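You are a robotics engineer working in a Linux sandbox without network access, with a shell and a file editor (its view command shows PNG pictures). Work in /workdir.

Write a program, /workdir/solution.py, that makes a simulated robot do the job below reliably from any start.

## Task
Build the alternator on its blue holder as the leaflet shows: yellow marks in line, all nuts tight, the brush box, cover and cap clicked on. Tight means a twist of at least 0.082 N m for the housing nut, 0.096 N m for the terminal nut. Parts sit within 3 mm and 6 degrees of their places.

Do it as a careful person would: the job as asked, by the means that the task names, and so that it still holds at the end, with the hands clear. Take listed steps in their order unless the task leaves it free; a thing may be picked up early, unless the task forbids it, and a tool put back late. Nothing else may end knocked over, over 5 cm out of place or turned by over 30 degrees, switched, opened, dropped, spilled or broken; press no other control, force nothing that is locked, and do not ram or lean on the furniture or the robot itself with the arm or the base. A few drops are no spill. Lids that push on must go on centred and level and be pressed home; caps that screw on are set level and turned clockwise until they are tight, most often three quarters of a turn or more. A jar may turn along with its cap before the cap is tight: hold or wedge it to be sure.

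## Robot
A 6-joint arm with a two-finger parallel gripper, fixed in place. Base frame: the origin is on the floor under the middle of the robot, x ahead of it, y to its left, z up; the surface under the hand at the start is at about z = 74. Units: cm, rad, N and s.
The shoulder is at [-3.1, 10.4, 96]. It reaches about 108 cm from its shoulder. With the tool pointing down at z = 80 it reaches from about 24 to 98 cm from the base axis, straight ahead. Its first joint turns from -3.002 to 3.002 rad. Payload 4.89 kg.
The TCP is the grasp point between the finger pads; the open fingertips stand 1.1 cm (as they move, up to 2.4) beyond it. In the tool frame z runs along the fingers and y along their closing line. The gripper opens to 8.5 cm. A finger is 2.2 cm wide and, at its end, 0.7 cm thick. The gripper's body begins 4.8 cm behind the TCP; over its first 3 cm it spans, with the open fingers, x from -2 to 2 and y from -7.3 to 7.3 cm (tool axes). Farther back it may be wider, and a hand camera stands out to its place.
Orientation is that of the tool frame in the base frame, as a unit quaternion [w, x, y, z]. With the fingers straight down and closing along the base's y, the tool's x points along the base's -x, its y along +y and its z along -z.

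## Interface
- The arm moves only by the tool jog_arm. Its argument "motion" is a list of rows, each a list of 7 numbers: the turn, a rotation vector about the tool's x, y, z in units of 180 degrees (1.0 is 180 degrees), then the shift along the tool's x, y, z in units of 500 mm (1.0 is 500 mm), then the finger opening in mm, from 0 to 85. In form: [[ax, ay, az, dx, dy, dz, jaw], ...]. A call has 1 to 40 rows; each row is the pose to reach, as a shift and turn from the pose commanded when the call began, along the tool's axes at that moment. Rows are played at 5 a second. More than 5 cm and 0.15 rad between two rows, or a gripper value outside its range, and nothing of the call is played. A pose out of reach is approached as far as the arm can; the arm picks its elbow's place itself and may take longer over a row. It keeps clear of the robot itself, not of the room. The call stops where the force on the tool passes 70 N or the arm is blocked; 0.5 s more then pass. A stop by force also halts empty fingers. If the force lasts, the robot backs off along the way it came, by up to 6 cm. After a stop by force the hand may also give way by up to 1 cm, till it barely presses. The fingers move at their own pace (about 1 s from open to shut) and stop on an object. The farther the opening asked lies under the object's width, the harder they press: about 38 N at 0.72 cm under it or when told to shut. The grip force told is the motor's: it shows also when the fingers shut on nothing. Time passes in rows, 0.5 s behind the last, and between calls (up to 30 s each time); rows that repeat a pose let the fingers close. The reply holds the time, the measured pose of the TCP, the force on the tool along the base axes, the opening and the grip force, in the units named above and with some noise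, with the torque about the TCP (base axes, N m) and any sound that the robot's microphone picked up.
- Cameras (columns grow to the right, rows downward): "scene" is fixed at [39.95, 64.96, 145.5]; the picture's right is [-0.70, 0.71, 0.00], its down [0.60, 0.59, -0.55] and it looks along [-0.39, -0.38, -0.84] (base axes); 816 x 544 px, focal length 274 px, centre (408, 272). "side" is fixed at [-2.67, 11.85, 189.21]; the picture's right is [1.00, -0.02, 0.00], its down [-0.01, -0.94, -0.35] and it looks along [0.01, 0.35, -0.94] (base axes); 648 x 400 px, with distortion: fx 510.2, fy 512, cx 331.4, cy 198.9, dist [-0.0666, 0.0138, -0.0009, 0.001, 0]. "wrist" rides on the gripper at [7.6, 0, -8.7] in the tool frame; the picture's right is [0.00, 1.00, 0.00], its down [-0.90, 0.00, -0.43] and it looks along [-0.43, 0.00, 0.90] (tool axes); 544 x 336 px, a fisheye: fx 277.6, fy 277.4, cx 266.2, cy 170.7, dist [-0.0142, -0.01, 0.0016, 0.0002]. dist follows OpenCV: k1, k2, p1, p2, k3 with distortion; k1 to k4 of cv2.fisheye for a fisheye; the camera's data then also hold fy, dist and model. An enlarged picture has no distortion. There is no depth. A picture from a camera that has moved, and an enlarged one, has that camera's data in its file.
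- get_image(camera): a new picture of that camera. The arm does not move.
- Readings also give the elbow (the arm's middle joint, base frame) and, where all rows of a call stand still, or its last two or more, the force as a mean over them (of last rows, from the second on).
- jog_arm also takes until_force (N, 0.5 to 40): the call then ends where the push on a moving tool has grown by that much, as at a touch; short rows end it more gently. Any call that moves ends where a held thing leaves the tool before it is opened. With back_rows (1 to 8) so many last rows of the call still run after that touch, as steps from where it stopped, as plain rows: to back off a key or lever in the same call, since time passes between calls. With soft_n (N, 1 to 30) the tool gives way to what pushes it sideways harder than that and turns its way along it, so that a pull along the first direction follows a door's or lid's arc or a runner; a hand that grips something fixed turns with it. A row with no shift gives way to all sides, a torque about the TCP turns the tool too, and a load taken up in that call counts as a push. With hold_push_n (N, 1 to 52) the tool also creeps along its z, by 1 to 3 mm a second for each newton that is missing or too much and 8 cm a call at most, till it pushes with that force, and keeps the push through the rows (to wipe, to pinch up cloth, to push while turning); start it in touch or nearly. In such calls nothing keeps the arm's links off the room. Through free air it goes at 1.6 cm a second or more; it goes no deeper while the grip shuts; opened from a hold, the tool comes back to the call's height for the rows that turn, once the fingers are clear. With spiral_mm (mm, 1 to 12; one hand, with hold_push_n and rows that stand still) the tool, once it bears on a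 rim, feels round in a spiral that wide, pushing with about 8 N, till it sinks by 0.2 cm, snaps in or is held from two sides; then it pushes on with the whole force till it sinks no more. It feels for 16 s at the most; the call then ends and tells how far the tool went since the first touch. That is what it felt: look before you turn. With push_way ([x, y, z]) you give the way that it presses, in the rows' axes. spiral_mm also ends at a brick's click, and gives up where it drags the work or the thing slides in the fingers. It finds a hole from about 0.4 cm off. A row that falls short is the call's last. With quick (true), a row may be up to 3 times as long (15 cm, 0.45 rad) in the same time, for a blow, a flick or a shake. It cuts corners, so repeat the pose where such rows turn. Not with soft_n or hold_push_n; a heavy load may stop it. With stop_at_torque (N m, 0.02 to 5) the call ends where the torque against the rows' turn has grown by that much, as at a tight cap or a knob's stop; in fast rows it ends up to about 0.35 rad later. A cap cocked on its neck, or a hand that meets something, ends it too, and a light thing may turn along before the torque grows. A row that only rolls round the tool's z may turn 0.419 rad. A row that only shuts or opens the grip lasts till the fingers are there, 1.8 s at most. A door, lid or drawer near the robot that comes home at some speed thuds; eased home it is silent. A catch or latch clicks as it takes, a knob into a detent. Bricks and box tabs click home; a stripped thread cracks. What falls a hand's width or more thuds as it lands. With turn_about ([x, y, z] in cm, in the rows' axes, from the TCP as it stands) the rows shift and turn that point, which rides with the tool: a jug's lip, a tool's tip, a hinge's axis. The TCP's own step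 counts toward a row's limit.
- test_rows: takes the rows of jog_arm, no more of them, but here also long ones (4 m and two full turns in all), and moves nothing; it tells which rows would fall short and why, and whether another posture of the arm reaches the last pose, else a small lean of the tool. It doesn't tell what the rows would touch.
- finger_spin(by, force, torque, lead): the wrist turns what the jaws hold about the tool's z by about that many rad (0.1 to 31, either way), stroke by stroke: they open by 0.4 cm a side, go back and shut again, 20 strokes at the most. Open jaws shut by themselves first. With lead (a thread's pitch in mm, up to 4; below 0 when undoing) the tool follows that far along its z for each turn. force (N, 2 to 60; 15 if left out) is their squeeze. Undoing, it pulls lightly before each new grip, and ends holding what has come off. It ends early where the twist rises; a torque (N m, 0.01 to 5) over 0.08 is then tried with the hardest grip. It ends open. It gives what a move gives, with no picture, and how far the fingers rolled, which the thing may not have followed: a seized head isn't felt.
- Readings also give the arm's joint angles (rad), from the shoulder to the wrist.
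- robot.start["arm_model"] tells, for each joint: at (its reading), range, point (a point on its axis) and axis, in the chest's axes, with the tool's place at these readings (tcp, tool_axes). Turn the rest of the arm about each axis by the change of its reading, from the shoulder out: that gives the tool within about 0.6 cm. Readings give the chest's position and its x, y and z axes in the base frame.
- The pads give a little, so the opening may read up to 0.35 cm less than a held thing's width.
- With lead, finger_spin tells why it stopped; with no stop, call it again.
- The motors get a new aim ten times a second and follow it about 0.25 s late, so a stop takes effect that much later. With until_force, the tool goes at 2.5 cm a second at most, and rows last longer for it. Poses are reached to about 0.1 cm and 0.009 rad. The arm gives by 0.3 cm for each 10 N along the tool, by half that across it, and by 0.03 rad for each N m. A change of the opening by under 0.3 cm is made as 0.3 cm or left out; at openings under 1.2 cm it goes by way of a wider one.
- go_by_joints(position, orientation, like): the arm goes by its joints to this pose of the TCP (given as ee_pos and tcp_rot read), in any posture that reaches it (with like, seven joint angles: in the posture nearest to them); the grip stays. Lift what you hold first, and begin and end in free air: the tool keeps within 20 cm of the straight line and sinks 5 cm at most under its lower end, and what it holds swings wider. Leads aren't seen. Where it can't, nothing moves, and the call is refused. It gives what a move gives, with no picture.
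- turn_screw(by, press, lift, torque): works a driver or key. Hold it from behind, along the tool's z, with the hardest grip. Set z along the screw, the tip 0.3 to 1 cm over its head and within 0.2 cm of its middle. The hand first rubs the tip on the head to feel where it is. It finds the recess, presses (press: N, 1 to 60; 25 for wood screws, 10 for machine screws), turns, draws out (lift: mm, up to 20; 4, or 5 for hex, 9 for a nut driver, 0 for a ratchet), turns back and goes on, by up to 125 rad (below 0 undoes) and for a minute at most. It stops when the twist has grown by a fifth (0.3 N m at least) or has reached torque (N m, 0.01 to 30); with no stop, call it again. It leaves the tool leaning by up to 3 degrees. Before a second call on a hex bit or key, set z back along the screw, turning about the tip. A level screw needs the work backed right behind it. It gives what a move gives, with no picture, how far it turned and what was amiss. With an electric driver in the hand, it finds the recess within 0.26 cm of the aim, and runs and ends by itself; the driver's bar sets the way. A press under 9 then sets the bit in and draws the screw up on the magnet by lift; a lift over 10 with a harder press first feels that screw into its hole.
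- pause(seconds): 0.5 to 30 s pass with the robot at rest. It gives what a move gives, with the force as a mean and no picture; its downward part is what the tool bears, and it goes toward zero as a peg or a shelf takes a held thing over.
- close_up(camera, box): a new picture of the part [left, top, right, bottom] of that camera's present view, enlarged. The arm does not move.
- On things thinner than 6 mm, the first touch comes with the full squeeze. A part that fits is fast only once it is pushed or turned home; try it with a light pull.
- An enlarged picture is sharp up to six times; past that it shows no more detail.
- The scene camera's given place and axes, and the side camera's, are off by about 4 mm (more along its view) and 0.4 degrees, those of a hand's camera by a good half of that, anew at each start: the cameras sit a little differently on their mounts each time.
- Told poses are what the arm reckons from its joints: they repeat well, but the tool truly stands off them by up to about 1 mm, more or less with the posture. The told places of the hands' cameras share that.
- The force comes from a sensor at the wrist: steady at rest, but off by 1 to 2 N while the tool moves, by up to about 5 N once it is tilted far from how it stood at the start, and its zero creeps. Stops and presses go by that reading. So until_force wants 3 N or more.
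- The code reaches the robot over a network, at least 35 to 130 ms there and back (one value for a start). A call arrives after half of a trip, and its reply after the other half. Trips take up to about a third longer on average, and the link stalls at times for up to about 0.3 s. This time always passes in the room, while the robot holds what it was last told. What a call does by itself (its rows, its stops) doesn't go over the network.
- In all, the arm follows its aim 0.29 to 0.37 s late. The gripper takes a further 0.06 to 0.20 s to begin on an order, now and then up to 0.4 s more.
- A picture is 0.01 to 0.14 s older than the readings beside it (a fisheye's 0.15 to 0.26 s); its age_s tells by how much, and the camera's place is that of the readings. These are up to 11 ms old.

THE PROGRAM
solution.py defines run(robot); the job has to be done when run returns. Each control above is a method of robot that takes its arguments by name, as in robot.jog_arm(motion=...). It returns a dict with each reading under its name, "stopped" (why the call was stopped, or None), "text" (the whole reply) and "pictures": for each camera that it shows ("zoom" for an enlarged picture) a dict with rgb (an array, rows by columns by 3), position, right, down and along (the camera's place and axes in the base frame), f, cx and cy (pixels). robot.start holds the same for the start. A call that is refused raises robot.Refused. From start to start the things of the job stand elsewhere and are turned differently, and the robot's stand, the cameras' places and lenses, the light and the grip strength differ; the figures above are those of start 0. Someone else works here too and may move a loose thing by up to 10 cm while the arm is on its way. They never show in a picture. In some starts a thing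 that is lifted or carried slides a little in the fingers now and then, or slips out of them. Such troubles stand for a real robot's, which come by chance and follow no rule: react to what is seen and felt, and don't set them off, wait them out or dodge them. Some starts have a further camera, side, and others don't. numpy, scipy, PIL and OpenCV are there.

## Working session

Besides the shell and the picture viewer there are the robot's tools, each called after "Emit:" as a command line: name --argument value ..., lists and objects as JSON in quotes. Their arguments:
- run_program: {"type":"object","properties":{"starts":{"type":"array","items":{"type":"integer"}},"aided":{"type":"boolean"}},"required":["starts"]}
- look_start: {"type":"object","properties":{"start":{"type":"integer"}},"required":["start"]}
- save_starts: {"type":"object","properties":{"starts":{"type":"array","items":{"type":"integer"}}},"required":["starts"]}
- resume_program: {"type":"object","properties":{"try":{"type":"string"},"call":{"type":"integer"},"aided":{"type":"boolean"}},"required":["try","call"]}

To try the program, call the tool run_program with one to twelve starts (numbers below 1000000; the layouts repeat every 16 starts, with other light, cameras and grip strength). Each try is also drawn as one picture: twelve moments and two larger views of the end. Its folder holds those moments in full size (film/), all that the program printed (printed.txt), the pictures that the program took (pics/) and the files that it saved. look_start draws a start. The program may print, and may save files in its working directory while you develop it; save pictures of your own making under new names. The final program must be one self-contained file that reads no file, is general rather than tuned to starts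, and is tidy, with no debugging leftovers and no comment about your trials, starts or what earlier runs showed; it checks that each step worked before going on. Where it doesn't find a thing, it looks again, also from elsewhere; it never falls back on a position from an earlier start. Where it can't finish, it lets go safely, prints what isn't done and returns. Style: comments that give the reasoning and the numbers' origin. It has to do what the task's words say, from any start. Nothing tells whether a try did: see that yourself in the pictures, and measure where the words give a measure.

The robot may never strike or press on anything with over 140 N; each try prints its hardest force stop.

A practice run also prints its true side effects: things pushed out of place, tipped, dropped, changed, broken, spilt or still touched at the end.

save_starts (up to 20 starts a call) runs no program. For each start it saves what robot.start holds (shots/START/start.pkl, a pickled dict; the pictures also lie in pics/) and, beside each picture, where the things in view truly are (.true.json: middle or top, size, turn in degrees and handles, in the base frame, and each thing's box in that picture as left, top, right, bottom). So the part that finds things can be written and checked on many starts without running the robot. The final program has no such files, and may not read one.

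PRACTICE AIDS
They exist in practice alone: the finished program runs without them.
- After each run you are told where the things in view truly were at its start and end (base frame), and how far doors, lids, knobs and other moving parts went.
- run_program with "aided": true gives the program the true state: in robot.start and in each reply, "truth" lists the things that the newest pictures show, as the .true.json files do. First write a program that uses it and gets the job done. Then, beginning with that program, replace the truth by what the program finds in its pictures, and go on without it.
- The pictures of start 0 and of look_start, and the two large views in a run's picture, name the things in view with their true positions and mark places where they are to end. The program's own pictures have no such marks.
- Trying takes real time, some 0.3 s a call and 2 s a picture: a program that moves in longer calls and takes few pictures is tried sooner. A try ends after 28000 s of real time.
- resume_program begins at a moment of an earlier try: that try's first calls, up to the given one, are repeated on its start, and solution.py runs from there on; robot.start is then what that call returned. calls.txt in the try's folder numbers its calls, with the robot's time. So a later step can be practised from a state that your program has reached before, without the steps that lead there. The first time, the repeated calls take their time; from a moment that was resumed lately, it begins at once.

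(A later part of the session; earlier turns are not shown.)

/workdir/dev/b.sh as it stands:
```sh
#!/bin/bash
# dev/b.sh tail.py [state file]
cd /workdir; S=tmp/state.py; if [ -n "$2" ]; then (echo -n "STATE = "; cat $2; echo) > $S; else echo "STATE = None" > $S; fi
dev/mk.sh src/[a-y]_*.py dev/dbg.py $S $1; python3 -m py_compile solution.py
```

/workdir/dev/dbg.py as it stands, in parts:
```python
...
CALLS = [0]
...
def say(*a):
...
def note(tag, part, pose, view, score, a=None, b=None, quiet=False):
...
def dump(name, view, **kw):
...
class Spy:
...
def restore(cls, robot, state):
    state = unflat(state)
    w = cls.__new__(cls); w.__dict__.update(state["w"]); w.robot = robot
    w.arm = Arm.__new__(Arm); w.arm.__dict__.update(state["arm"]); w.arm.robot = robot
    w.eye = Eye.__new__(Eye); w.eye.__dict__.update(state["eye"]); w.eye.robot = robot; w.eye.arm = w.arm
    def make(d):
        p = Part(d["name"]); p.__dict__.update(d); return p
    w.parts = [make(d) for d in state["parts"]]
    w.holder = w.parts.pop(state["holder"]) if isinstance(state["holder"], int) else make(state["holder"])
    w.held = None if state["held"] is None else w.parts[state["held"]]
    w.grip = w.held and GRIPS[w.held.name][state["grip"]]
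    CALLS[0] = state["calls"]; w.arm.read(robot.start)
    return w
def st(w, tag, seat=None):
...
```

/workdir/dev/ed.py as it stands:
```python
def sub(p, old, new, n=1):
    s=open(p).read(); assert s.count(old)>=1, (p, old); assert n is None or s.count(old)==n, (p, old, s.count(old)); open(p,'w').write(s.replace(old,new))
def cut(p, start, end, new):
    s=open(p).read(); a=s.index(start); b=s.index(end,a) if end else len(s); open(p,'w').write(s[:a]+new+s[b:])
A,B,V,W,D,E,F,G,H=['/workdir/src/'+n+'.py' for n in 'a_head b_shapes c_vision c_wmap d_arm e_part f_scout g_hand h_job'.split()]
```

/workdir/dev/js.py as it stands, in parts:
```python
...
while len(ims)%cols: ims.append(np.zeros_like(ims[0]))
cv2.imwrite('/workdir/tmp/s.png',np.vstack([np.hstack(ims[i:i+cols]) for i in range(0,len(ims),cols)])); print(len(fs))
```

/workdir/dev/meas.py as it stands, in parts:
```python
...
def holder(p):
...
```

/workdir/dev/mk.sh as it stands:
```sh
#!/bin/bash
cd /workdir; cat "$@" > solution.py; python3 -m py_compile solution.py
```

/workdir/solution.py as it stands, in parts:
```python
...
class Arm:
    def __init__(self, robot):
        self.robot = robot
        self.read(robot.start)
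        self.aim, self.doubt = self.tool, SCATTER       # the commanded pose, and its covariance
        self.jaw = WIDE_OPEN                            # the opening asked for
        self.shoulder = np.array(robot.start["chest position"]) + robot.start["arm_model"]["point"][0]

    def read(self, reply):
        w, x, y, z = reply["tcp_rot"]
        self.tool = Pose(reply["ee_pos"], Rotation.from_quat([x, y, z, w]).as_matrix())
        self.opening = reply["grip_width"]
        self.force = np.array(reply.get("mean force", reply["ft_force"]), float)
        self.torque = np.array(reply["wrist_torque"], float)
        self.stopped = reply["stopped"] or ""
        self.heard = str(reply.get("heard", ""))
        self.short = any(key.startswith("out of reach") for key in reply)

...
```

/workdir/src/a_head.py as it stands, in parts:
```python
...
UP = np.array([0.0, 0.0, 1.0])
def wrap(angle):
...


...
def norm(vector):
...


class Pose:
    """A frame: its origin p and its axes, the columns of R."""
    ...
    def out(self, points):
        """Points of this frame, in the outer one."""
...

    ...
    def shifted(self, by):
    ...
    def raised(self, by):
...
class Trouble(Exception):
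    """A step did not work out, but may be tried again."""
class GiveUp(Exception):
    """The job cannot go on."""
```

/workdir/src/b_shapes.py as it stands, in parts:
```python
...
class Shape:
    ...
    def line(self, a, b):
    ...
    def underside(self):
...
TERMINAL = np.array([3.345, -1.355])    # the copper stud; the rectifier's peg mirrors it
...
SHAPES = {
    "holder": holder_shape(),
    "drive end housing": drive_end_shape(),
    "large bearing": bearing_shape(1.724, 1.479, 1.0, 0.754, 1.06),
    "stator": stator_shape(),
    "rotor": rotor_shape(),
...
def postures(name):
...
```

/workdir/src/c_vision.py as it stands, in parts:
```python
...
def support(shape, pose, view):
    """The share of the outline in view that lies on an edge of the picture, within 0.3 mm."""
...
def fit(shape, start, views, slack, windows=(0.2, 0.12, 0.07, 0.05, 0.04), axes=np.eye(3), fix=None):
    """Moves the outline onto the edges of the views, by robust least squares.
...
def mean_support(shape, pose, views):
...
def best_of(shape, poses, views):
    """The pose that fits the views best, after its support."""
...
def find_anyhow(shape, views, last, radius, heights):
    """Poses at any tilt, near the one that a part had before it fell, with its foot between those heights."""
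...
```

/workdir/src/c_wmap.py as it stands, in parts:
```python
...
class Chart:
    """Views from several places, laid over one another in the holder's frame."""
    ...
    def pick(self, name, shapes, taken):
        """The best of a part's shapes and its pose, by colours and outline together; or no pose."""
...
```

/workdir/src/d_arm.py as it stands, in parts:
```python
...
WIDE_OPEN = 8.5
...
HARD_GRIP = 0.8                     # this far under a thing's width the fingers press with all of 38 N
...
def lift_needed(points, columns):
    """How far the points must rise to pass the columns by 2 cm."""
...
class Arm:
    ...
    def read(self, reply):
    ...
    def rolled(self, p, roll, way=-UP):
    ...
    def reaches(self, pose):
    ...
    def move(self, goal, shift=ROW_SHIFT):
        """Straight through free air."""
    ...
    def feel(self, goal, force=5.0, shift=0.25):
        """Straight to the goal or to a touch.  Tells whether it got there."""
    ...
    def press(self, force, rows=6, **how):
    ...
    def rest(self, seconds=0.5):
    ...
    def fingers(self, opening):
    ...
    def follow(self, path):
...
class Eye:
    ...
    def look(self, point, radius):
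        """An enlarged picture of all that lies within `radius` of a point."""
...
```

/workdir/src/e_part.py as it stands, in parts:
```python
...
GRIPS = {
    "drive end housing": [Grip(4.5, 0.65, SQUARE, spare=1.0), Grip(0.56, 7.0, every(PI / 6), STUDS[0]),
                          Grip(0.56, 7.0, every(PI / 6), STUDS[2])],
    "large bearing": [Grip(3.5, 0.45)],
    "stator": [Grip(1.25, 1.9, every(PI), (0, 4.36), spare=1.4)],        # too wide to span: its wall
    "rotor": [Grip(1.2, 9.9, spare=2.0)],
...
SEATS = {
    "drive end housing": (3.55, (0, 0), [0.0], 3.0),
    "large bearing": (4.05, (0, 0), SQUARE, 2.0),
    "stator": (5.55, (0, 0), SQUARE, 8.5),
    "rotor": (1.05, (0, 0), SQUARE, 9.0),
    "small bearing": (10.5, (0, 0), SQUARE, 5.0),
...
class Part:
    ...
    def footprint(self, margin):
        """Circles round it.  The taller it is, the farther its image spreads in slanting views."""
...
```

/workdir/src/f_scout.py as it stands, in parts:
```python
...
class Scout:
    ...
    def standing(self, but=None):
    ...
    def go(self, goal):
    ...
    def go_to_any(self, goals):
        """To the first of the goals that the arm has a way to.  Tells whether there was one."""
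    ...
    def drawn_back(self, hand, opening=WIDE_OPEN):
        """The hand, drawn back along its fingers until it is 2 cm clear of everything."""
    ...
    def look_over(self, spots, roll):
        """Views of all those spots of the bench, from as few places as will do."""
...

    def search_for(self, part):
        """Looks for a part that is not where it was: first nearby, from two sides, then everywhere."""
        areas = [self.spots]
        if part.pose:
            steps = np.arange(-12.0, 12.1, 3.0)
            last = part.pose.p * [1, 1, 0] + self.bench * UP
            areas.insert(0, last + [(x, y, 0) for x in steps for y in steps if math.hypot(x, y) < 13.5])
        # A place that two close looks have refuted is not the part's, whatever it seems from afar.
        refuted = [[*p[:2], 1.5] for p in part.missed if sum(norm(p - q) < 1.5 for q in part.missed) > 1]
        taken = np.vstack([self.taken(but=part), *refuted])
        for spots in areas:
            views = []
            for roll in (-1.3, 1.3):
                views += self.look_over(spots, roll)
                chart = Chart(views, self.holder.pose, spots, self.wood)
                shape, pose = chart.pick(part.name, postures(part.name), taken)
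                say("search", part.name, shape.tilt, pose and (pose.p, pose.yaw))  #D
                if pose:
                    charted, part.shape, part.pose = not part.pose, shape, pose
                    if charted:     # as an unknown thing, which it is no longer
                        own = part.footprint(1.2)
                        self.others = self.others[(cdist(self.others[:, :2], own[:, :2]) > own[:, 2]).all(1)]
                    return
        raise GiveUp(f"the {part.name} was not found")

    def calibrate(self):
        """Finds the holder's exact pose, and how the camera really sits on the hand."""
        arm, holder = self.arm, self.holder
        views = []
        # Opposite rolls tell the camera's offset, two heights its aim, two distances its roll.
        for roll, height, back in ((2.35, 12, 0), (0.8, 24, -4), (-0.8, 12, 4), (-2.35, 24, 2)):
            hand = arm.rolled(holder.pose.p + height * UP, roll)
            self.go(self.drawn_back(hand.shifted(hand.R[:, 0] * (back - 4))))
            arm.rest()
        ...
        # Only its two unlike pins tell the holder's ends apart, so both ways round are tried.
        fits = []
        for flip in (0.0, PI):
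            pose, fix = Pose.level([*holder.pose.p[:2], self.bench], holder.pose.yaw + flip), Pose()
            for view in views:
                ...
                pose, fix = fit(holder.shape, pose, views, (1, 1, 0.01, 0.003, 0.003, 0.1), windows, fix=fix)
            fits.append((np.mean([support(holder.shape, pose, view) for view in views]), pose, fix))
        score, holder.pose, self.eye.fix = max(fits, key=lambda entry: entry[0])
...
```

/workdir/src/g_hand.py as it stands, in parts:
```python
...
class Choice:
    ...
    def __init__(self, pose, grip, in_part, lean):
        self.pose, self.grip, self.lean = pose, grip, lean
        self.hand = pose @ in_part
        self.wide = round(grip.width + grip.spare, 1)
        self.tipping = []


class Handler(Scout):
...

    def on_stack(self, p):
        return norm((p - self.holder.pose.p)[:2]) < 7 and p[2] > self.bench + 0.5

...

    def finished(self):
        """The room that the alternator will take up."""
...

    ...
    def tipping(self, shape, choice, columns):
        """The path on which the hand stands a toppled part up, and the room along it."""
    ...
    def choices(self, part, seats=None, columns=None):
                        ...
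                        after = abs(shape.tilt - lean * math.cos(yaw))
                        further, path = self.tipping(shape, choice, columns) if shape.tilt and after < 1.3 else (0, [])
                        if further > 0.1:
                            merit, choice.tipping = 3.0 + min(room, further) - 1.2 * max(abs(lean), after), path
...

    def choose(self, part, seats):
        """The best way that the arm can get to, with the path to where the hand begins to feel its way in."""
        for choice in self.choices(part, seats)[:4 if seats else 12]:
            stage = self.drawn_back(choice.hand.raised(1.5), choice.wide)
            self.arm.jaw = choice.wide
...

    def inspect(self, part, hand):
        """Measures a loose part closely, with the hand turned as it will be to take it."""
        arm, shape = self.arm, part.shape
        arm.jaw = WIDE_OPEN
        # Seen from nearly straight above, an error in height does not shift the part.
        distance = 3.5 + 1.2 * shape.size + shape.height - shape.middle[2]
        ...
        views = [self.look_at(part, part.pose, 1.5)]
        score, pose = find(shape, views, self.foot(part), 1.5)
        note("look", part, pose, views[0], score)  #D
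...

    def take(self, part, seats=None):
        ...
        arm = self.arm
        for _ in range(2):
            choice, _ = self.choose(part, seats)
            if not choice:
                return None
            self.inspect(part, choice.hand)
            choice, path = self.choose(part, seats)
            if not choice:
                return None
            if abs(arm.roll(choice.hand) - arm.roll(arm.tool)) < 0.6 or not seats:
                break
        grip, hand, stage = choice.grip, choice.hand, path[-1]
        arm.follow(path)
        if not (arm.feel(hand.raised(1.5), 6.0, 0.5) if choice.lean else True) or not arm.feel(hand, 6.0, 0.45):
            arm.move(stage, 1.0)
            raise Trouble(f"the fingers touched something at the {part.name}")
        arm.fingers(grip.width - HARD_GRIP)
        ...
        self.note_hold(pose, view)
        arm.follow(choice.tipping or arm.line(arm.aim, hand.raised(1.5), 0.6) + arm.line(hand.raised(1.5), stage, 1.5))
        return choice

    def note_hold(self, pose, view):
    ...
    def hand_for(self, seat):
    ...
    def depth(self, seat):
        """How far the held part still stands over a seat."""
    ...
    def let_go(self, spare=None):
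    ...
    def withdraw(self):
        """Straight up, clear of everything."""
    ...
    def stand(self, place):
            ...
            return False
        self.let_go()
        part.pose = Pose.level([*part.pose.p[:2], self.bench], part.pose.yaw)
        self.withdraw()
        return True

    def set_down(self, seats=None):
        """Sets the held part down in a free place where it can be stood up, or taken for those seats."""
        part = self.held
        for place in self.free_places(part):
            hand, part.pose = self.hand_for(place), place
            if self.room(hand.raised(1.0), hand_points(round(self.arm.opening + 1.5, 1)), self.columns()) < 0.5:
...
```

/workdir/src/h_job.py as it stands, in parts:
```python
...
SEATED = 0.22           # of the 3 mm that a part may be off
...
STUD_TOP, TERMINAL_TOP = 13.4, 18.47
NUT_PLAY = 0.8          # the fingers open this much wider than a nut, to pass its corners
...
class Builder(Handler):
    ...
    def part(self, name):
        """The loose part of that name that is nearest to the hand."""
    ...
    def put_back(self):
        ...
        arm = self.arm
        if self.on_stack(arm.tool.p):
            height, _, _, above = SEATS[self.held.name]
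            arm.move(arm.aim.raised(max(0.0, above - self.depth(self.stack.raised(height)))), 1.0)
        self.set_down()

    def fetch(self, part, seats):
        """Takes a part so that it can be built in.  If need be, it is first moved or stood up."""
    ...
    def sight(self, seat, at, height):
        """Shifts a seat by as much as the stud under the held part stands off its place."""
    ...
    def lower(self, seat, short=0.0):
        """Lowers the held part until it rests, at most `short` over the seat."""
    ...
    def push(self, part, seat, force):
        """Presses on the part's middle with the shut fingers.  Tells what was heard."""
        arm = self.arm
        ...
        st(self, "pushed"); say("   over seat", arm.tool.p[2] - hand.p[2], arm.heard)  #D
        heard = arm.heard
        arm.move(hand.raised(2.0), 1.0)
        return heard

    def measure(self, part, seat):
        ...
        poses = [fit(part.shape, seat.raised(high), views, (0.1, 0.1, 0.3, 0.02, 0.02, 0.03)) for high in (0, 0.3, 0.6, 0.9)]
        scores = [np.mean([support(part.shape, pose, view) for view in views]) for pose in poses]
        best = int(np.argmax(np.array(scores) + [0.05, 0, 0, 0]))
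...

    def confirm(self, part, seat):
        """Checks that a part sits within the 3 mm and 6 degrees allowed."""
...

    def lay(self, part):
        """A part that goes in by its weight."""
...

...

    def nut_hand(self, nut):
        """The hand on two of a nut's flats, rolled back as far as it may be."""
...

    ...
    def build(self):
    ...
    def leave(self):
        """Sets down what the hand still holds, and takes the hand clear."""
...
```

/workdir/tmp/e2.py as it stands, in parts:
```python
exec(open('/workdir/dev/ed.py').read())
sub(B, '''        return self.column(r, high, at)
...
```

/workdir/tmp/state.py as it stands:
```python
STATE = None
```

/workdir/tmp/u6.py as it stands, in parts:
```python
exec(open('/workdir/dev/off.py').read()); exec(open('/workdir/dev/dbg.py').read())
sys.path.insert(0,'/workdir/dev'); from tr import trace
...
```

```bash
cd /workdir && cat > tmp/e3.py <<'EOF'
exec(open('/workdir/dev/ed.py').read())
cut(F, '''    def search_for(self, part):''', '''    def calibrate(''', '''    def perched(self, part):
        """Whether it lies on something else than the bare bench.  The holder's plate is 0.57 cm thick."""
        return part.pose.p[2] > self.bench + 0.45 or part.pose.tilt > 0.06

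    def look_from_sides(self, point, radius, height):
        """Two pictures of a place, from opposite sides."""
        arm, views = self.arm, []
        arm.jaw = WIDE_OPEN
        for roll in sorted((-1.4, 1.4), key=lambda roll: abs(roll - arm.roll(arm.tool))):
            hand = arm.rolled([*point[:2], height], roll)
            if self.go_to_any([self.drawn_back(hand.shifted(-back * hand.R[:, 0])) for back in (3, 6, 0)]):
                arm.rest()
                views.append(self.eye.look(point, radius))
        return views

    def search_on_things(self, part, last):
        """Looks for a part on whatever stands under the pose from which it fell.  Tells whether it lies there."""
        size, columns = SHAPES[part.name].size, self.columns(but=part)
        under = columns[np.linalg.norm(columns[:, :2] - last.p[:2], axis=1) < columns[:, 2] + size + 2]
        top = min(under[:, 3].max(initial=0.0), last.p[2] + 0.3)
        if top < self.bench + 0.3:
            return False
        part.pose = Pose.level([*last.p[:2], top], last.yaw)
        views = self.look_from_sides(np.r_[last.p[:2], (top + self.bench) / 2 + 1], 7 + size, top + 7 + 1.5 * size)
        for k, view in enumerate(views): dump(f"p{CALLS[0]:04d}_{k}", view, part=part.name, last=(last.p, last.R), heights=(self.bench, top))  #D
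        twins = [other.pose.p for other in self.standing(part) if other.name == part.name]
        found = [(score, pose, shape) for shape in postures(part.name)
                 for score, pose in find_anyhow(shape, views, last, 7.0, (self.bench, top))
                 if all(norm(pose.p - p) > 1.0 for p in twins)]
        score, pose, shape = max(found, key=lambda entry: entry[0], default=(0.0, None, None))
        for k, view in enumerate(views): pose and note(f"perch{k}", type("P", (), dict(name=part.name, shape=shape)), pose, view, score, quiet=k)  #D
        if score < 0.35:
            return False
        views = self.look_from_sides(pose.out(shape.middle), size + 1.2, pose.p[2] + shape.height + 3 + 1.2 * size)
        score, pose = best_of(shape, [fit(shape, pose.raised(high), views, (0.2, 0.2, 0.3, 0.1, 0.1, 0.1))
                                      for high in (0.0, 0.25, -0.25)], views)
        for k, view in enumerate(views): note(f"perchclose{k}", type("P", (), dict(name=part.name, shape=shape)), pose, view, score, quiet=k)  #D
        if score > 0.45:
            part.shape, part.pose = shape, pose
        return score > 0.45

    def search_on_bench(self, part, spots):
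        """Looks for a part on those spots of the bench, from two sides.  Tells whether it lies there."""
        # A place that two close looks have refuted is not the part's, whatever it seems from afar.
        refuted = [[*p[:2], 1.5] for p in part.missed if sum(norm(p - q) < 1.5 for q in part.missed) > 1]
        taken, views = np.vstack([self.taken(but=part), *refuted]), []
        for roll in (-1.3, 1.3):
            views += self.look_over(spots, roll)
            shape, pose = Chart(views, self.holder.pose, spots, self.wood).pick(part.name, postures(part.name), taken)
            say("search", part.name, shape.tilt, pose and (pose.p, pose.yaw))  #D
            if pose:
                charted, part.shape, part.pose = not part.pose, shape, pose
                if charted:     # as an unknown thing, which it is no longer
                    own = part.footprint(1.2)
                    self.others = self.others[(cdist(self.others[:, :2], own[:, :2]) > own[:, 2]).all(1)]
                return True
        return False

    def search_for(self, part):
        """Looks for a part that is not where it was: under that place, round it, then everywhere."""
        if part.pose:
            last, steps = part.pose, np.arange(-12.0, 12.1, 3.0)
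            foot = last.p * [1, 1, 0] + self.bench * UP
            if self.perched(part) and self.search_on_things(part, last):
                return
            part.pose = Pose.level(foot, last.yaw)
            if self.search_on_bench(part, foot + [(x, y, 0) for x in steps for y in steps if math.hypot(x, y) < 13.5]):
                return
        if not (self.search_on_bench(part, self.spots) or self.search_on_things(part, self.holder.pose.raised(18))):
            raise GiveUp(f"the {part.name} was not found")

''')
sub(F, "fits.append((np.mean([support(holder.shape, pose, view) for view in views]), pose, fix))", "fits.append((mean_support(holder.shape, pose, views), pose, fix))")
sub(H, "scores = [np.mean([support(part.shape, pose, view) for view in views]) for pose in poses]", "scores = [mean_support(part.shape, pose, views) for pose in poses]")
sub(G, '''        self.hand = pose @ in_part
''', '''        self.hand, self.over = pose @ in_part, pose @ in_part.raised(1.5)
''')
cut(G, '''    def on_stack(self, p):''', '''    def finished(''', '')
sub(G, '''                        further, path = self.tipping(shape, choice, columns) if shape.tilt and after < 1.3 else (0, [])
''', '''                        tips = shape.tilt and after < 1.3 and not self.perched(part)
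                        further, path = self.tipping(shape, choice, columns) if tips else (0, [])
''')
sub(G, "self.drawn_back(choice.hand.raised(1.5), choice.wide)", "self.drawn_back(choice.over, choice.wide)")
sub(G, '''        arm, shape = self.arm, part.shape
        arm.jaw = WIDE_OPEN
''', '''        arm, shape, foot = self.arm, part.shape, part.pose.p * [1, 1, 0] + self.bench * UP
        arm.jaw = WIDE_OPEN
''')
sub(G, "self.foot(part)", "foot", 2)
sub(G, '''        for _ in range(2):
            choice, _ = self.choose(part, seats)
            if not choice:
                return None
            self.inspect(part, choice.hand)
            choice, path = self.choose(part, seats)
            if not choice:
                return None
            if abs(arm.roll(choice.hand) - arm.roll(arm.tool)) < 0.6 or not seats:
                break
''', '''        choice, path = self.choose(part, seats)
        perched = self.perched(part)    # then it has just been measured from two sides
        for _ in range(2 * bool(choice and not perched)):
            self.inspect(part, choice.hand)
            choice, path = self.choose(part, seats)
            if not choice or not seats or abs(arm.roll(choice.hand) - arm.roll(arm.tool)) < 0.6:
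                break
        if not choice:
            return None
''')
sub(G, "arm.feel(hand.raised(1.5), 6.0, 0.5) if choice.lean else True", "arm.feel(choice.over, 6.0, 0.5) if choice.lean else True")
sub(G, '''        arm.follow(choice.tipping or arm.line(arm.aim, hand.raised(1.5), 0.6) + arm.line(hand.raised(1.5), stage, 1.5))
        return choice
''', '''        if perched:
            # It may be cocked on a stud or in a bore, so it is levelled as it begins to rise.
            level = Pose.level(pose.p + (0.8 + part.shape.size * pose.tilt / 2) * UP, pose.yaw)
            arm.follow(arm.line(arm.aim, self.hand_for(level), 0.3, 0.04))
            arm.move(arm.aim.raised(lift_needed(level.out(part.shape.underside()), self.columns())), 1.0)
        else:
            arm.follow(choice.tipping or arm.line(arm.aim, choice.over, 0.6) + arm.line(choice.over, stage, 1.5))
        return choice
''')
sub(H, '''            self.let_go()
            part.pose = Pose.level([*part.pose.p[:2], self.bench], part.pose.yaw)
            self.withdraw()
            self.search_for(part)
        elif isinstance(trouble, Gone):
            self.search_for(part)
        else:
            arm.fingers(max(arm.jaw, arm.opening + NUT_PLAY * part.built))
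            self.withdraw()
''', '''            self.let_go()
            self.withdraw()
            self.search_for(part)
        else:
            arm.fingers(max(arm.jaw, arm.opening + NUT_PLAY * part.built))
            self.withdraw()
            if isinstance(trouble, Gone) or part.pose and self.perched(part) and not part.built:
                self.search_for(part)
''')
sub(H, '''        if self.on_stack(arm.tool.p):
            height, _, _, above = SEATS[self.held.name]
            arm.move(arm.aim.raised(max(0.0, above - self.depth(self.stack.raised(height)))), 1.0)
''', '''        if norm((arm.tool.p - self.holder.pose.p)[:2]) < 7:
            height, _, _, above = SEATS[self.held.name]
            arm.move(arm.aim.raised(max(0.0, above - self.depth(self.holder.pose.raised(height)))), 1.0)
''')
cut(H, '''    def lay(self, part):''', '''    def nut_hand(''', '''    def set_in(self, part, short=0.0):
        """Brings a part to rest at most `short` over its seat.  One that has fallen in by itself stays there."""
        seats, grip = self.seats(part.name), GRIPS[part.name][0]
        homes = [seat for seat in seats if norm((part.pose.p - seat.p)[:2]) < 0.25
                 and -0.3 < part.pose.p[2] - seat.p[2] < short + SEATED and part.pose.tilt + part.shape.tilt < 0.08
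                 and (not part.shape.period or abs(wrap(part.pose.yaw - seat.yaw)) < 0.1)]
        for seat in homes:
            if self.go_to_any([self.drawn_back(seat @ grip.hand(yaw)) for yaw in grip.yaws]):
                return seat
        seat = self.bring(part, seats)
        if part.name in ("rectifier", "bush", "cap"):
            seat = self.sight(seat, TERMINAL, TERMINAL_TOP)
        self.lower(seat, short)
        return seat

    def lay(self, part):
        """A part that goes in by its weight."""
        seat = self.set_in(part)
        if self.held:
            self.let_go()
        self.confirm(part, seat)
        if part.name == "slip ring housing":
            # It has a millimetre of play on the studs, and carries all that follows.
            self.stack = Pose.level([*part.pose.p[:2], self.bench], part.pose.yaw)

    def sink(self, part):
        """The large bearing: the fingers meet its seat's rim 0.75 cm before it is home."""
        seat = self.set_in(part, 0.75)
        if self.held:
            self.let_go(0.6)
        self.push(part, seat, 15.0)
        self.confirm(part, seat)

    def click(self, part):
        """A part that snaps on."""
        arm = self.arm
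        seat, clicked = self.set_in(part, 0.5), False
        if self.held:
            clicked = "snap" in arm.heard
            arm.press(20.0, 8)
            st(self, "pressed", seat)  #D
            clicked |= "snap" in arm.heard
            arm.move(arm.aim.raised(0.03 * arm.force[2]))
            self.let_go(0.8)
        for force in (35.0, 50.0):
            clicked = clicked or self.push(part, seat, force)
        if not clicked:
            raise Trouble(f"the {part.name} did not click")
        self.confirm(part, seat)

''')
sub(H, '''"""Presses on the part's middle with the shut fingers.  Tells what was heard."""''', '''"""Presses on the part's middle with the shut fingers.  Tells whether it was heard or felt to be home."""''')
sub(H, '''        heard = arm.heard
        arm.move(hand.raised(2.0), 1.0)
        return heard
''', '''        home = "snap" in arm.heard or arm.tool.p[2] < hand.p[2] + 0.1
        arm.move(hand.raised(2.0), 1.0)
        return home
''')
EOF
python3 tmp/e3.py; grep -h "over seat" runs/02[45]*/printed.txt runs/030*/printed.txt | head -20; grep -h -B1 -A0 "pressed" runs/030_start5/printed.txt | cut -c1-120
cat > dev/r5.py <<'EOF'
import random
class Dropper(Builder):
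    def bring(self, part, seats):
        if part.name in self.todo:
            self.todo.remove(part.name)
            arm, above = self.arm, SEATS[part.name][3]
            self.fetch(part, seats)
            seat = max(seats, key=lambda s: (arm.reaches(self.hand_for(s)), -abs(arm.roll(self.hand_for(s)) - arm.roll(arm.tool))))
            off = self.rng.choice(self.offs); way = part.pose.p - seat.p; way = way * [1, 1, 0] / norm(way[:2])
            goal = self.hand_for(seat).raised(above + 1.0).shifted(off * way)
            if off: goal = goal.raised(lift_needed((goal @ self.in_hand).out(part.shape.underside()), self.columns()))
            self.go(goal); say("DROP", part.name, "off", off, "height", self.depth(seat))
            arm.fingers(self.grip.width + 0.5); arm.rest(); arm.fingers(self.grip.width - HARD_GRIP)
            raise Trouble("dropped on purpose")
        return super().bring(part, seats)
def run(robot):
    seed = int(abs(robot.start["pictures"]["scene"]["position"][0]) * 1000)
    robot = Spy(robot)
    w = Dropper(robot); w.todo = list(SEATS); w.rng = random.Random(seed); w.offs = OFFS
    try:
        w.build()
        print("The alternator is built.")
    except (Trouble, GiveUp, robot.Refused) as reason:
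        print(f"Stopped, as {reason}.")
    w.leave()
OFFS = [0, 0, 0, 0.6]
EOF
dev/b.sh dev/r5.py
```

```text
[108 164s]    over seat 0.01 
[169 275s]    over seat 0.0 
[110 186s]    over seat -0.01 
[643 1169s]    over seat 0.25 snap
[121 198s]    over seat 0.01 
[722 1246s]    over seat 0.27 snap
[116 199s]    over seat 0.011 
[665 1201s]    over seat 0.24 snap
[95 178s]    over seat -0.001 
[687 1257s]    over seat 0.26 snap
[613 1128s] SOUND heard: snap
[613 1128s] pressed depth 0.016 tips 14.120 F [-4.42 -3.33 16.47] T [-0.15 -0.1   0.  ] w 3.67  snap
--
[658 1189s] lowered depth 0.182 tips 15.827 F [-1.7  0.3  0.1] T [-0.06 -0.23  0.03] w 3.36 stopped in row 16: the force
[659 1191s] pressed depth 0.112 tips 15.757 F [-3.83 -2.2  17.09] T [-0.12 -0.08  0.02] w 3.36  
--
[770 1390s] lowered depth 0.142 tips 17.947 F [-1.6  0.2 -2.4] T [-0.18 -0.39  0.07] w 1.48 stopped in row 7: the force 
[771 1392s] pressed depth 0.102 tips 17.907 F [-4.87 -1.88 16.84] T [-0.29 -0.24  0.06] w 1.48  
```

```bash
cd /workdir && cat > tmp/e4.py <<'EOF'
exec(open('/workdir/dev/ed.py').read())
sub(H, '''"""Presses on the part's middle with the shut fingers.  Tells whether it was heard or felt to be home."""''', '''"""Presses on the part's middle with the shut fingers."""''')
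sub(H, '''        home = "snap" in arm.heard or arm.tool.p[2] < hand.p[2] + 0.1
        arm.move(hand.raised(2.0), 1.0)
        return home
''', '''        arm.move(hand.raised(2.0), 1.0)
''')
cut(H, '''        seat, clicked = self.set_in''', '''    def nut_hand(''', '''        seat = self.set_in(part, 0.5)
        if self.held:
            arm.press(20.0, 8)
            st(self, "pressed", seat)  #D
            arm.move(arm.aim.raised(0.03 * arm.force[2]))
            self.let_go(0.8)
        for force in (35.0, 50.0):      # the cover takes about 28 N
            if not arm.snapped:
                self.push(part, seat, force)
        if not arm.snapped:
            raise Trouble(f"the {part.name} did not click")
        self.confirm(part, seat)

''')
sub(H, '''        self.fetch(part, seats)
        loose''', '''        arm.snapped = False
        self.fetch(part, seats)
        loose''')
sub(D, '''        self.robot = robot
        self.read(robot.start)
''', '''        self.robot = robot
        self.snapped = False                            # whether a click was heard since this was cleared
        self.read(robot.start)
''')
sub(D, '''        self.heard = str(reply.get("heard", ""))
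''', '''        self.snapped |= "snap" in str(reply.get("heard", ""))
        self.heard = str(reply.get("heard", ""))  #D
''')
sub('/workdir/dev/dbg.py', 'CALLS[0] = state["calls"]; w.arm.read', 'CALLS[0] = state["calls"]; w.arm.snapped = False; w.arm.read')
EOF
python3 tmp/e4.py; dev/b.sh dev/r5.py; python3 -m pyflakes solution.py 2>&1 | head
```

```text
python3.13: No module named pyflakes
```

Emit:
run_program --starts '[8,9,10,11]' --aided true

```text
start 8: the simulator could not run this start; take another

start 9: the program ran to its end; ended at 554 s after 335 calls; force stops 0; side effects: none; picture: runs/031_start9/film.png
truly, at the start (base frame, cm): drive end housing middle [45.9, 14.4, 78.9], turned 10.0 degrees; large bearing middle [48.0, -2.9, 74.5], turned 64.0 degrees; wound stator middle [42.8, 46.4, 76.2], turned -58.0 degrees; small rotor middle [69.2, 4.9, 80.9], turned -163.0 degrees; small bearing middle [31.6, -17.8, 74.4], turned -130.0 degrees; bearing sleeve middle [54.2, -7.4, 74.5], turned 102.0 degrees; slip ring housing middle [76.7, 43.6, 79.0], turned -45.0 degrees; small rectifier middle [70.3, -13.0, 75.0], turned -90.0 degrees; blue regulator middle [50.6, -27.5, 75.0], turned 14.0 degrees; terminal bush middle [67.6, -39.9, 75.2], turned 99.0 degrees; housing nut middle [33.4, 2.8, 74.5], turned 141.0 degrees; housing nut middle [61.1, -14.5, 74.5], turned 51.0 degrees; housing nut middle [43.6, -10.6, 74.5], turned 40.0 degrees; housing nut middle [60.1, -34.4, 74.5], turned -129.0 degrees; brush box middle [51.0, 3.3, 75.0], turned -158.0 degrees; end cover middle [79.1, -31.0, 76.3], turned 44.0 degrees
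truly, at the end (base frame, cm): drive end housing middle [61.7, 7.2, 82.5], turned -90.0 degrees; large bearing middle [61.8, 7.5, 79.5], turned 67.0 degrees; wound stator middle [42.8, 46.4, 76.2], turned -58.0 degrees; small rotor middle [54.5, 31.7, 80.9], turned -135.0 degrees; small bearing middle [31.6, -17.8, 74.4], turned -130.0 degrees; bearing sleeve middle [54.2, -7.4, 74.5], turned 102.0 degrees; slip ring housing middle [76.7, 43.6, 79.0], turned -45.0 degrees; small rectifier middle [70.3, -13.0, 75.0], turned -90.0 degrees; blue regulator middle [50.6, -27.5, 75.0], turned 14.0 degrees; terminal bush middle [67.6, -39.9, 75.2], turned 99.0 degrees; housing nut middle [33.4, 2.8, 74.5], turned 141.0 degrees; housing nut middle [61.1, -14.5, 74.5], turned 51.0 degrees; housing nut middle [43.6, -10.6, 74.5], turned 40.0 degrees; housing nut middle [60.1, -34.4, 74.5], turned -129.0 degrees; brush box middle [45.7, -18.8, 75.0], turned 180.0 degrees; end cover middle [79.1, -31.0, 76.3], turned 44.0 degrees
645] -1.563 tilt 0.003 sup 0.91 
[115 229s] CONFIRM drive end housing [-0.06   0.069  3.695] off [0.068 0.06  0.145] tilt 0.002 yaw 0.001 sup [0.855 0.853 0.849 0.458]
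Done: drive end housing.
[121 235s] look large bearing [47.921 -2.872 73.991] -0.0 tilt 0.000 sup 0.93 
[125 241s] gripped large bearing 3.47 [ 0.21 -0.11 -0.48] [0.049 0.012 0.037] lean 0.0
[126 241s] grip large bearing [47.955 -2.843 73.974] -1.57 tilt 0.003 sup 0.95 d=[0.029 0.034 0.016] r=[-0.    -0.003 -0.   ]
[129 246s] DROP large bearing off 0 height 2.997
Trying again: dropped on purpose.
[141 264s] perch0 large bearing [61.759  7.424 78.73 ] 0.03 tilt 0.276 sup 0.99 
[147 285s] perchclose0 large bearing [61.743  7.444 78.676] 0.03 tilt 0.234 sup 0.90 
[151 297s] gripped large bearing 3.92 [-6.99 -0.95  0.6 ] [-0.25  -0.031 -0.013] lean 0.2
[152 297s] grip large bearing [61.742  7.403 78.598] -1.562 tilt 0.227 sup 0.89 d=[-0.039 -0.01   0.078] r=[0.001 0.005 0.022]
[158 305s] hand large bearing [48.587 19.534 76.993] -1.265 tilt 0.004 sup 0.02 d=[0. 0. 0.] r=[0. 0. 0.]
[160 309s] set down large bearing [48.555 19.576 74.027] -0.488
[167 316s] look large bearing [50.021 19.407 74.027] 0.0 tilt 0.000 sup 0.01 
Trying again: the large bearing is not where it was.
[174 325s] search large bearing 0.0 None
[178 331s] search large bearing 0.0 None
[203 355s] search large bearing 0.0 None
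[226 378s] search large bearing 0.0 None
[233 394s] perch0 large bearing [61.845  7.552 78.802] -0.053 tilt 0.398 sup 0.89 
[239 415s] perchclose0 large bearing [61.831  7.543 78.705] -0.057 tilt 0.381 sup 0.94 
[244 432s] gripped large bearing 3.89 [-1.89  5.12  3.25] [-0.064  0.171  0.058] lean 0.8
[245 432s] grip large bearing [61.94   7.532 78.745] 0.481 tilt 0.375 sup 0.90 d=[-0.072 -0.062 -0.069] r=[-0.     0.    -0.018]
[251 440s] hand large bearing [48.534 19.617 77.068] -0.012 tilt 0.003 sup 0.00 d=[0. 0. 0.] r=[0. 0. 0.]
[253 444s] set down large bearing [48.555 19.576 74.027] -0.481
[260 452s] look large bearing [47.612 18.182 74.027] 0.0 tilt 0.000 sup 0.00 
Trying again: the large bearing is not where it was.
[267 460s] search large bearing 0.0 None
[271 466s] search large bearing 0.0 None
[296 490s] search large bearing 0.0 None
[319 513s] search large bearing 0.0 None
[326 529s] perch0 large bearing [62.122  7.388 78.988] -0.057 tilt 0.639 sup 0.91 
[332 551s] perchclose0 large bearing [62.116  7.393 79.032] -0.056 tilt 0.634 sup 0.92 
Stopped, as the fingers cannot get at the large bearing.

start 10: the program ran to its end; ended at 428 s after 250 calls; force stops 0; side effects: none; picture: runs/031_start10/film.png
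truly, at the start (base frame, cm): drive end housing middle [17.7, 46.8, 78.9], turned 28.0 degrees; large bearing middle [54.5, 35.7, 74.5], turned 78.0 degrees; wound stator middle [5.2, 65.5, 76.2], turned 3.0 degrees; small rotor middle [49.2, 58.7, 80.9], turned 70.0 degrees; small bearing middle [35.6, 61.1, 74.4], turned 170.0 degrees; bearing sleeve middle [37.9, 37.8, 74.5], turned -36.0 degrees; slip ring housing middle [27.8, 81.3, 79.0], turned 116.0 degrees; small rectifier middle [65.1, 42.3, 75.0], turned 136.0 degrees; blue regulator middle [29.8, 35.7, 75.0], turned -171.0 degrees; terminal bush middle [85.7, 28.3, 75.2], turned -107.0 degrees; housing nut middle [72.0, 35.0, 74.5], turned 52.0 degrees; housing nut middle [73.7, 38.3, 74.5], turned -11.0 degrees; housing nut middle [60.0, 20.5, 74.5], turned -167.0 degrees; housing nut middle [49.4, 21.6, 74.5], turned 59.0 degrees; brush box middle [62.0, 27.5, 75.0], turned -132.0 degrees; end cover middle [56.5, 2.0, 76.3], turned -126.0 degrees
truly, at the end (base frame, cm): drive end housing middle [45.6, 48.7, 82.5], turned -45.0 degrees; large bearing middle [45.4, 48.8, 79.6], turned 85.0 degrees; wound stator middle [5.2, 65.5, 76.2], turned 3.0 degrees; small rotor middle [21.3, 63.4, 80.9], turned 98.0 degrees; small bearing middle [15.0, 73.9, 74.4], turned 143.0 degrees; bearing sleeve middle [37.9, 37.8, 74.5], turned -36.0 degrees; slip ring housing middle [27.8, 81.3, 79.0], turned 116.0 degrees; small rectifier middle [71.2, 20.5, 75.0], turned 118.0 degrees; blue regulator middle [29.8, 35.7, 75.0], turned -171.0 degrees; terminal bush middle [85.7, 28.3, 75.2], turned -107.0 degrees; housing nut middle [72.0, 35.0, 74.5], turned 52.0 degrees; housing nut middle [73.7, 38.3, 74.5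], turned -11.0 degrees; housing nut middle [60.0, 20.5, 74.5], turned -167.0 degrees; housing nut middle [49.4, 21.6, 74.5], turned 59.0 degrees; brush box middle [62.0, 27.5, 75.0], turned -132.0 degrees; end cover middle [56.5, 2.0, 76.3], turned -126.0 degrees
89 -0.08] [-0.049 -0.005 -0.016] lean -0.4
[88 153s] grip rectifier [65.962 43.158 74.077] 2.379 tilt 0.001 sup 0.88 d=[-0.033 -0.006 -0.017] r=[ 0.001 -0.001 -0.002]
[93 158s] hand rectifier [72.281 20.93  77.054] 2.062 tilt 0.005 sup 0.86 d=[0. 0. 0.] r=[0. 0. 0.]
[95 162s] set down rectifier [72.295 20.989 74.057] -0.024
[97 165s] make room terminal nut 2.325
[102 171s] look terminal nut [38.998 43.258 74.085] 0.339 tilt 0.000 sup 0.98 
[105 177s] gripped terminal nut 1.41 [-0.59  0.21  0.64] [-0.018  0.032  0.017] lean 0.0
[106 177s] grip terminal nut [38.974 43.239 74.074] -0.708 tilt 0.001 sup 0.97 d=[0.03  0.007 0.011] r=[-0.001 -0.     0.   ]
[111 182s] hand terminal nut [31.964 44.227 77.122] -0.589 tilt 0.003 sup 0.97 d=[0. 0. 0.] r=[0. 0. 0.]
[113 186s] set down terminal nut [31.922 44.206 74.057] 0.015
[120 192s] look drive end housing [17.455 46.588 74.053] 0.493 tilt 0.000 sup 0.93 
[124 200s] gripped drive end housing 4.48 [-0.15 -0.12  1.14] [-0.055  0.012  0.036] lean 0.0
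[125 200s] grip drive end housing [17.472 46.587 74.084] 0.494 tilt 0.001 sup 0.97 d=[-0.015 -0.009 -0.031] r=[ 0.    -0.001 -0.001]
[128 206s] DROP drive end housing off 0 height 3.957
Trying again: dropped on purpose.
[140 225s] perch0 drive end housing [45.352 48.862 77.668] -0.781 tilt 0.002 sup 0.91 
[146 264s] perchclose0 drive end housing [45.343 48.862 77.636] -0.78 tilt 0.002 sup 0.91 
[154 273s] CONFIRM drive end housing [-0.01  -0.035  3.616] off [-0.032 -0.018  0.066] tilt 0.001 yaw -0.000 sup [0.908 0.906 0.905 0.903]
Done: drive end housing.
[158 279s] look large bearing [54.439 35.684 73.992] 0.0 tilt 0.000 sup 0.93 
[161 285s] gripped large bearing 3.48 [-0.36  0.03  0.67] [-0.039  0.006  0.056] lean 0.0
[162 285s] grip large bearing [54.446 35.642 74.012] -1.308 tilt 0.003 sup 0.97 d=[-0.042 -0.004 -0.02 ] r=[-0.001 -0.002 -0.001]
[164 290s] DROP large bearing off 0.6 height 3.255
Trying again: dropped on purpose.
[176 307s] perch0 large bearing [45.501 49.684 77.622] -0.013 tilt 0.448 sup 0.44 
[182 329s] perchclose0 large bearing [45.532 49.696 77.915] -0.022 tilt 0.463 sup 0.43 
[185 335s] search large bearing 0.0 None
[192 345s] search large bearing 0.0 None
[212 364s] search large bearing 0.0 None
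[235 387s] search large bearing 0.0 None
[241 403s] perch0 large bearing [45.703 49.469 77.05 ] -0.027 tilt 0.350 sup 0.46 
[247 424s] perchclose0 large bearing [45.636 49.442 77.048] -0.021 tilt 0.328 sup 0.39 
Stopped, as the large bearing was not found.

start 11: the program ran to its end; ended at 369 s after 206 calls; force stops 0; side effects: none; picture: runs/031_start11/film.png
truly, at the start (base frame, cm): drive end housing middle [52.3, 11.8, 78.9], turned 83.0 degrees; large bearing middle [52.2, -1.4, 74.5], turned -14.0 degrees; wound stator middle [47.7, 33.3, 76.2], turned 15.0 degrees; small rotor middle [65.8, 15.4, 80.9], turned 8.0 degrees; small bearing middle [49.7, -50.5, 74.4], turned 56.0 degrees; bearing sleeve middle [38.7, -3.8, 74.5], turned -116.0 degrees; slip ring housing middle [70.2, 29.4, 79.0], turned 160.0 degrees; small rectifier middle [70.3, -31.6, 75.0], turned 8.0 degrees; blue regulator middle [53.4, -19.8, 75.0], turned 71.0 degrees; terminal bush middle [49.3, -37.7, 75.2], turned 81.0 degrees; housing nut middle [62.6, -36.9, 74.5], turned 175.0 degrees; housing nut middle [54.9, -25.9, 74.5], turned -110.0 degrees; housing nut middle [43.2, -11.3, 74.5], turned 102.0 degrees; housing nut middle [49.9, -12.5, 74.5], turned -111.0 degrees; brush box middle [62.7, -48.7, 75.0], turned -72.0 degrees; end cover middle [78.2, -44.7, 76.3], turned -125.0 degrees
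truly, at the end (base frame, cm): drive end housing middle [61.7, -7.7, 82.5], turned -90.0 degrees; large bearing middle [61.7, -7.5, 79.6], turned -80.0 degrees; wound stator middle [47.7, 33.3, 76.2], turned 15.0 degrees; small rotor middle [65.8, 15.4, 80.9], turned 8.0 degrees; small bearing middle [49.7, -50.5, 74.4], turned 56.0 degrees; bearing sleeve middle [38.7, -3.8, 74.5], turned -116.0 degrees; slip ring housing middle [70.2, 29.4, 79.0], turned 160.0 degrees; small rectifier middle [70.3, -31.6, 75.0], turned 8.0 degrees; blue regulator middle [53.4, -19.8, 75.0], turned 71.0 degrees; terminal bush middle [49.3, -37.7, 75.2], turned 81.0 degrees; housing nut middle [62.6, -36.9, 74.5], turned 175.0 degrees; housing nut middle [54.9, -25.9, 74.5], turned -110.0 degrees; housing nut middle [43.2, -11.3, 74.5], turned 102.0 degrees; housing nut middle [49.9, -12.5, 74.5], turned -111.0 degrees; brush box middle [62.7, -48.7, 75.0], turned -72.0 degrees; end cover middle [78.2, -44.7, 76.3], turned -125.0 degrees
[2 4s] holder holder [61.514 -7.805 74.022] -1.566 tilt 0.000 sup 0.94 
[25 28s] missing []
[40 78s] calibrated [0.902, 0.779] [61.573 -7.52  74.017] -1.575 [ 0.175  0.088 -0.029] [0.002 0.003 0.008]
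[40 78s] missing []
[41 95s] make room large bearing 3.394
[46 100s] look large bearing [52.14  -1.383 73.936] -0.0 tilt 0.000 sup 0.82 
[50 107s] gripped large bearing 3.48 [0.39 0.33 0.75] [ 0.03  -0.027  0.022] lean 0.0
[51 107s] grip large bearing [52.173 -1.438 73.955] 0.262 tilt 0.002 sup 0.94 d=[-0.018 -0.062 -0.02 ] r=[ 0.    -0.002 -0.   ]
[56 111s] hand large bearing [48.461 -4.823 76.998] 0.178 tilt 0.004 sup 0.87 d=[0. 0. 0.] r=[0. 0. 0.]
[58 116s] set down large bearing [48.499 -4.871 74.017] -0.039
[65 123s] look drive end housing [52.138 11.485 73.99 ] 1.443 tilt 0.000 sup 0.89 
[69 133s] gripped drive end housing 4.48 [0.35 0.18 1.25] [ 0.022 -0.015 -0.021] lean 0.0
[70 133s] grip drive end housing [52.187 11.445 74.04 ] 1.443 tilt 0.001 sup 0.95 d=[-0.054 -0.033 -0.05 ] r=[0.001 0.001 0.   ]
[73 142s] DROP drive end housing off 0 height 3.994
Trying again: dropped on purpose.
[85 162s] perch0 drive end housing [61.55  -7.529 77.653] -1.572 tilt 0.004 sup 0.89 
[91 202s] perchclose0 drive end housing [61.547 -7.511 77.615] -1.573 tilt 0.005 sup 0.89 
[99 211s] CONFIRM drive end housing [-0.006 -0.058  3.632] off [-0.057  0.007  0.082] tilt 0.005 yaw 0.003 sup [0.91  0.91  0.911 0.909]
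Done: drive end housing.
[105 216s] look large bearing [48.539 -4.898 73.915] -0.0 tilt 0.000 sup 0.93 
[109 223s] gripped large bearing 3.48 [ 0.22 -0.09  0.9 ] [ 0.001 -0.002  0.043] lean 0.0
[110 223s] grip large bearing [48.517 -4.914 73.953] -1.048 tilt 0.004 sup 0.93 d=[-0.002 -0.028 -0.039] r=[ 0.    -0.004  0.   ]
[113 227s] DROP large bearing off 0.6 height 3.277
Trying again: dropped on purpose.
[125 246s] perch0 large bearing [61.572 -7.553 78.906] 0.001 tilt 0.312 sup 0.47 
[131 267s] perchclose0 large bearing [61.551 -7.564 78.998] -0.002 tilt 0.325 sup 0.39 
[135 273s] search large bearing 0.0 None
[139 279s] search large bearing 0.0 None
[167 303s] search large bearing 0.0 None
[190 327s] search large bearing 0.0 None
[197 344s] perch0 large bearing [61.561 -7.562 78.93 ] -0.026 tilt 0.325 sup 0.45 
[203 366s] perchclose0 large bearing [61.583 -7.526 78.871] -0.023 tilt 0.274 sup 0.40 
Stopped, as the large bearing was not found.
```

```bash
cd /workdir && cat > dev/jm.py <<'EOF'
import sys,glob,cv2,numpy as np,os
# dev/jm.py cols size glob... : contact sheet of files under runs/
cols,size=int(sys.argv[1]),int(sys.argv[2])
fs=[f for p in sys.argv[3:] for f in sorted(glob.glob(f'/workdir/runs/{p}*.jpg'))]
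ims=[]
for f in fs:
    im=cv2.imread(f); im=cv2.resize(im,(size,size*im.shape[0]//im.shape[1]),interpolation=cv2.INTER_AREA); im=np.pad(im,((0,max(0,size-im.shape[0])),(0,0),(0,0)))[:size]
    cv2.putText(im,f.split('/')[-2][4:].replace('start','')+' '+os.path.basename(f)[1:-4],(3,14),0,0.45,(0,0,255),1); ims.append(im)
while len(ims)%cols: ims.append(np.zeros_like(ims[0]))
cv2.imwrite('/workdir/tmp/s.png',np.vstack([np.hstack(ims[i:i+cols]) for i in range(0,len(ims),cols)])); print(len(fs))
EOF
python3 dev/jm.py 4 350 031_start9/v0147 031_start9/v0152 031_start9/v0239*0_l 031_start10/v0182 031_start11/v0131
```

```text
8
```

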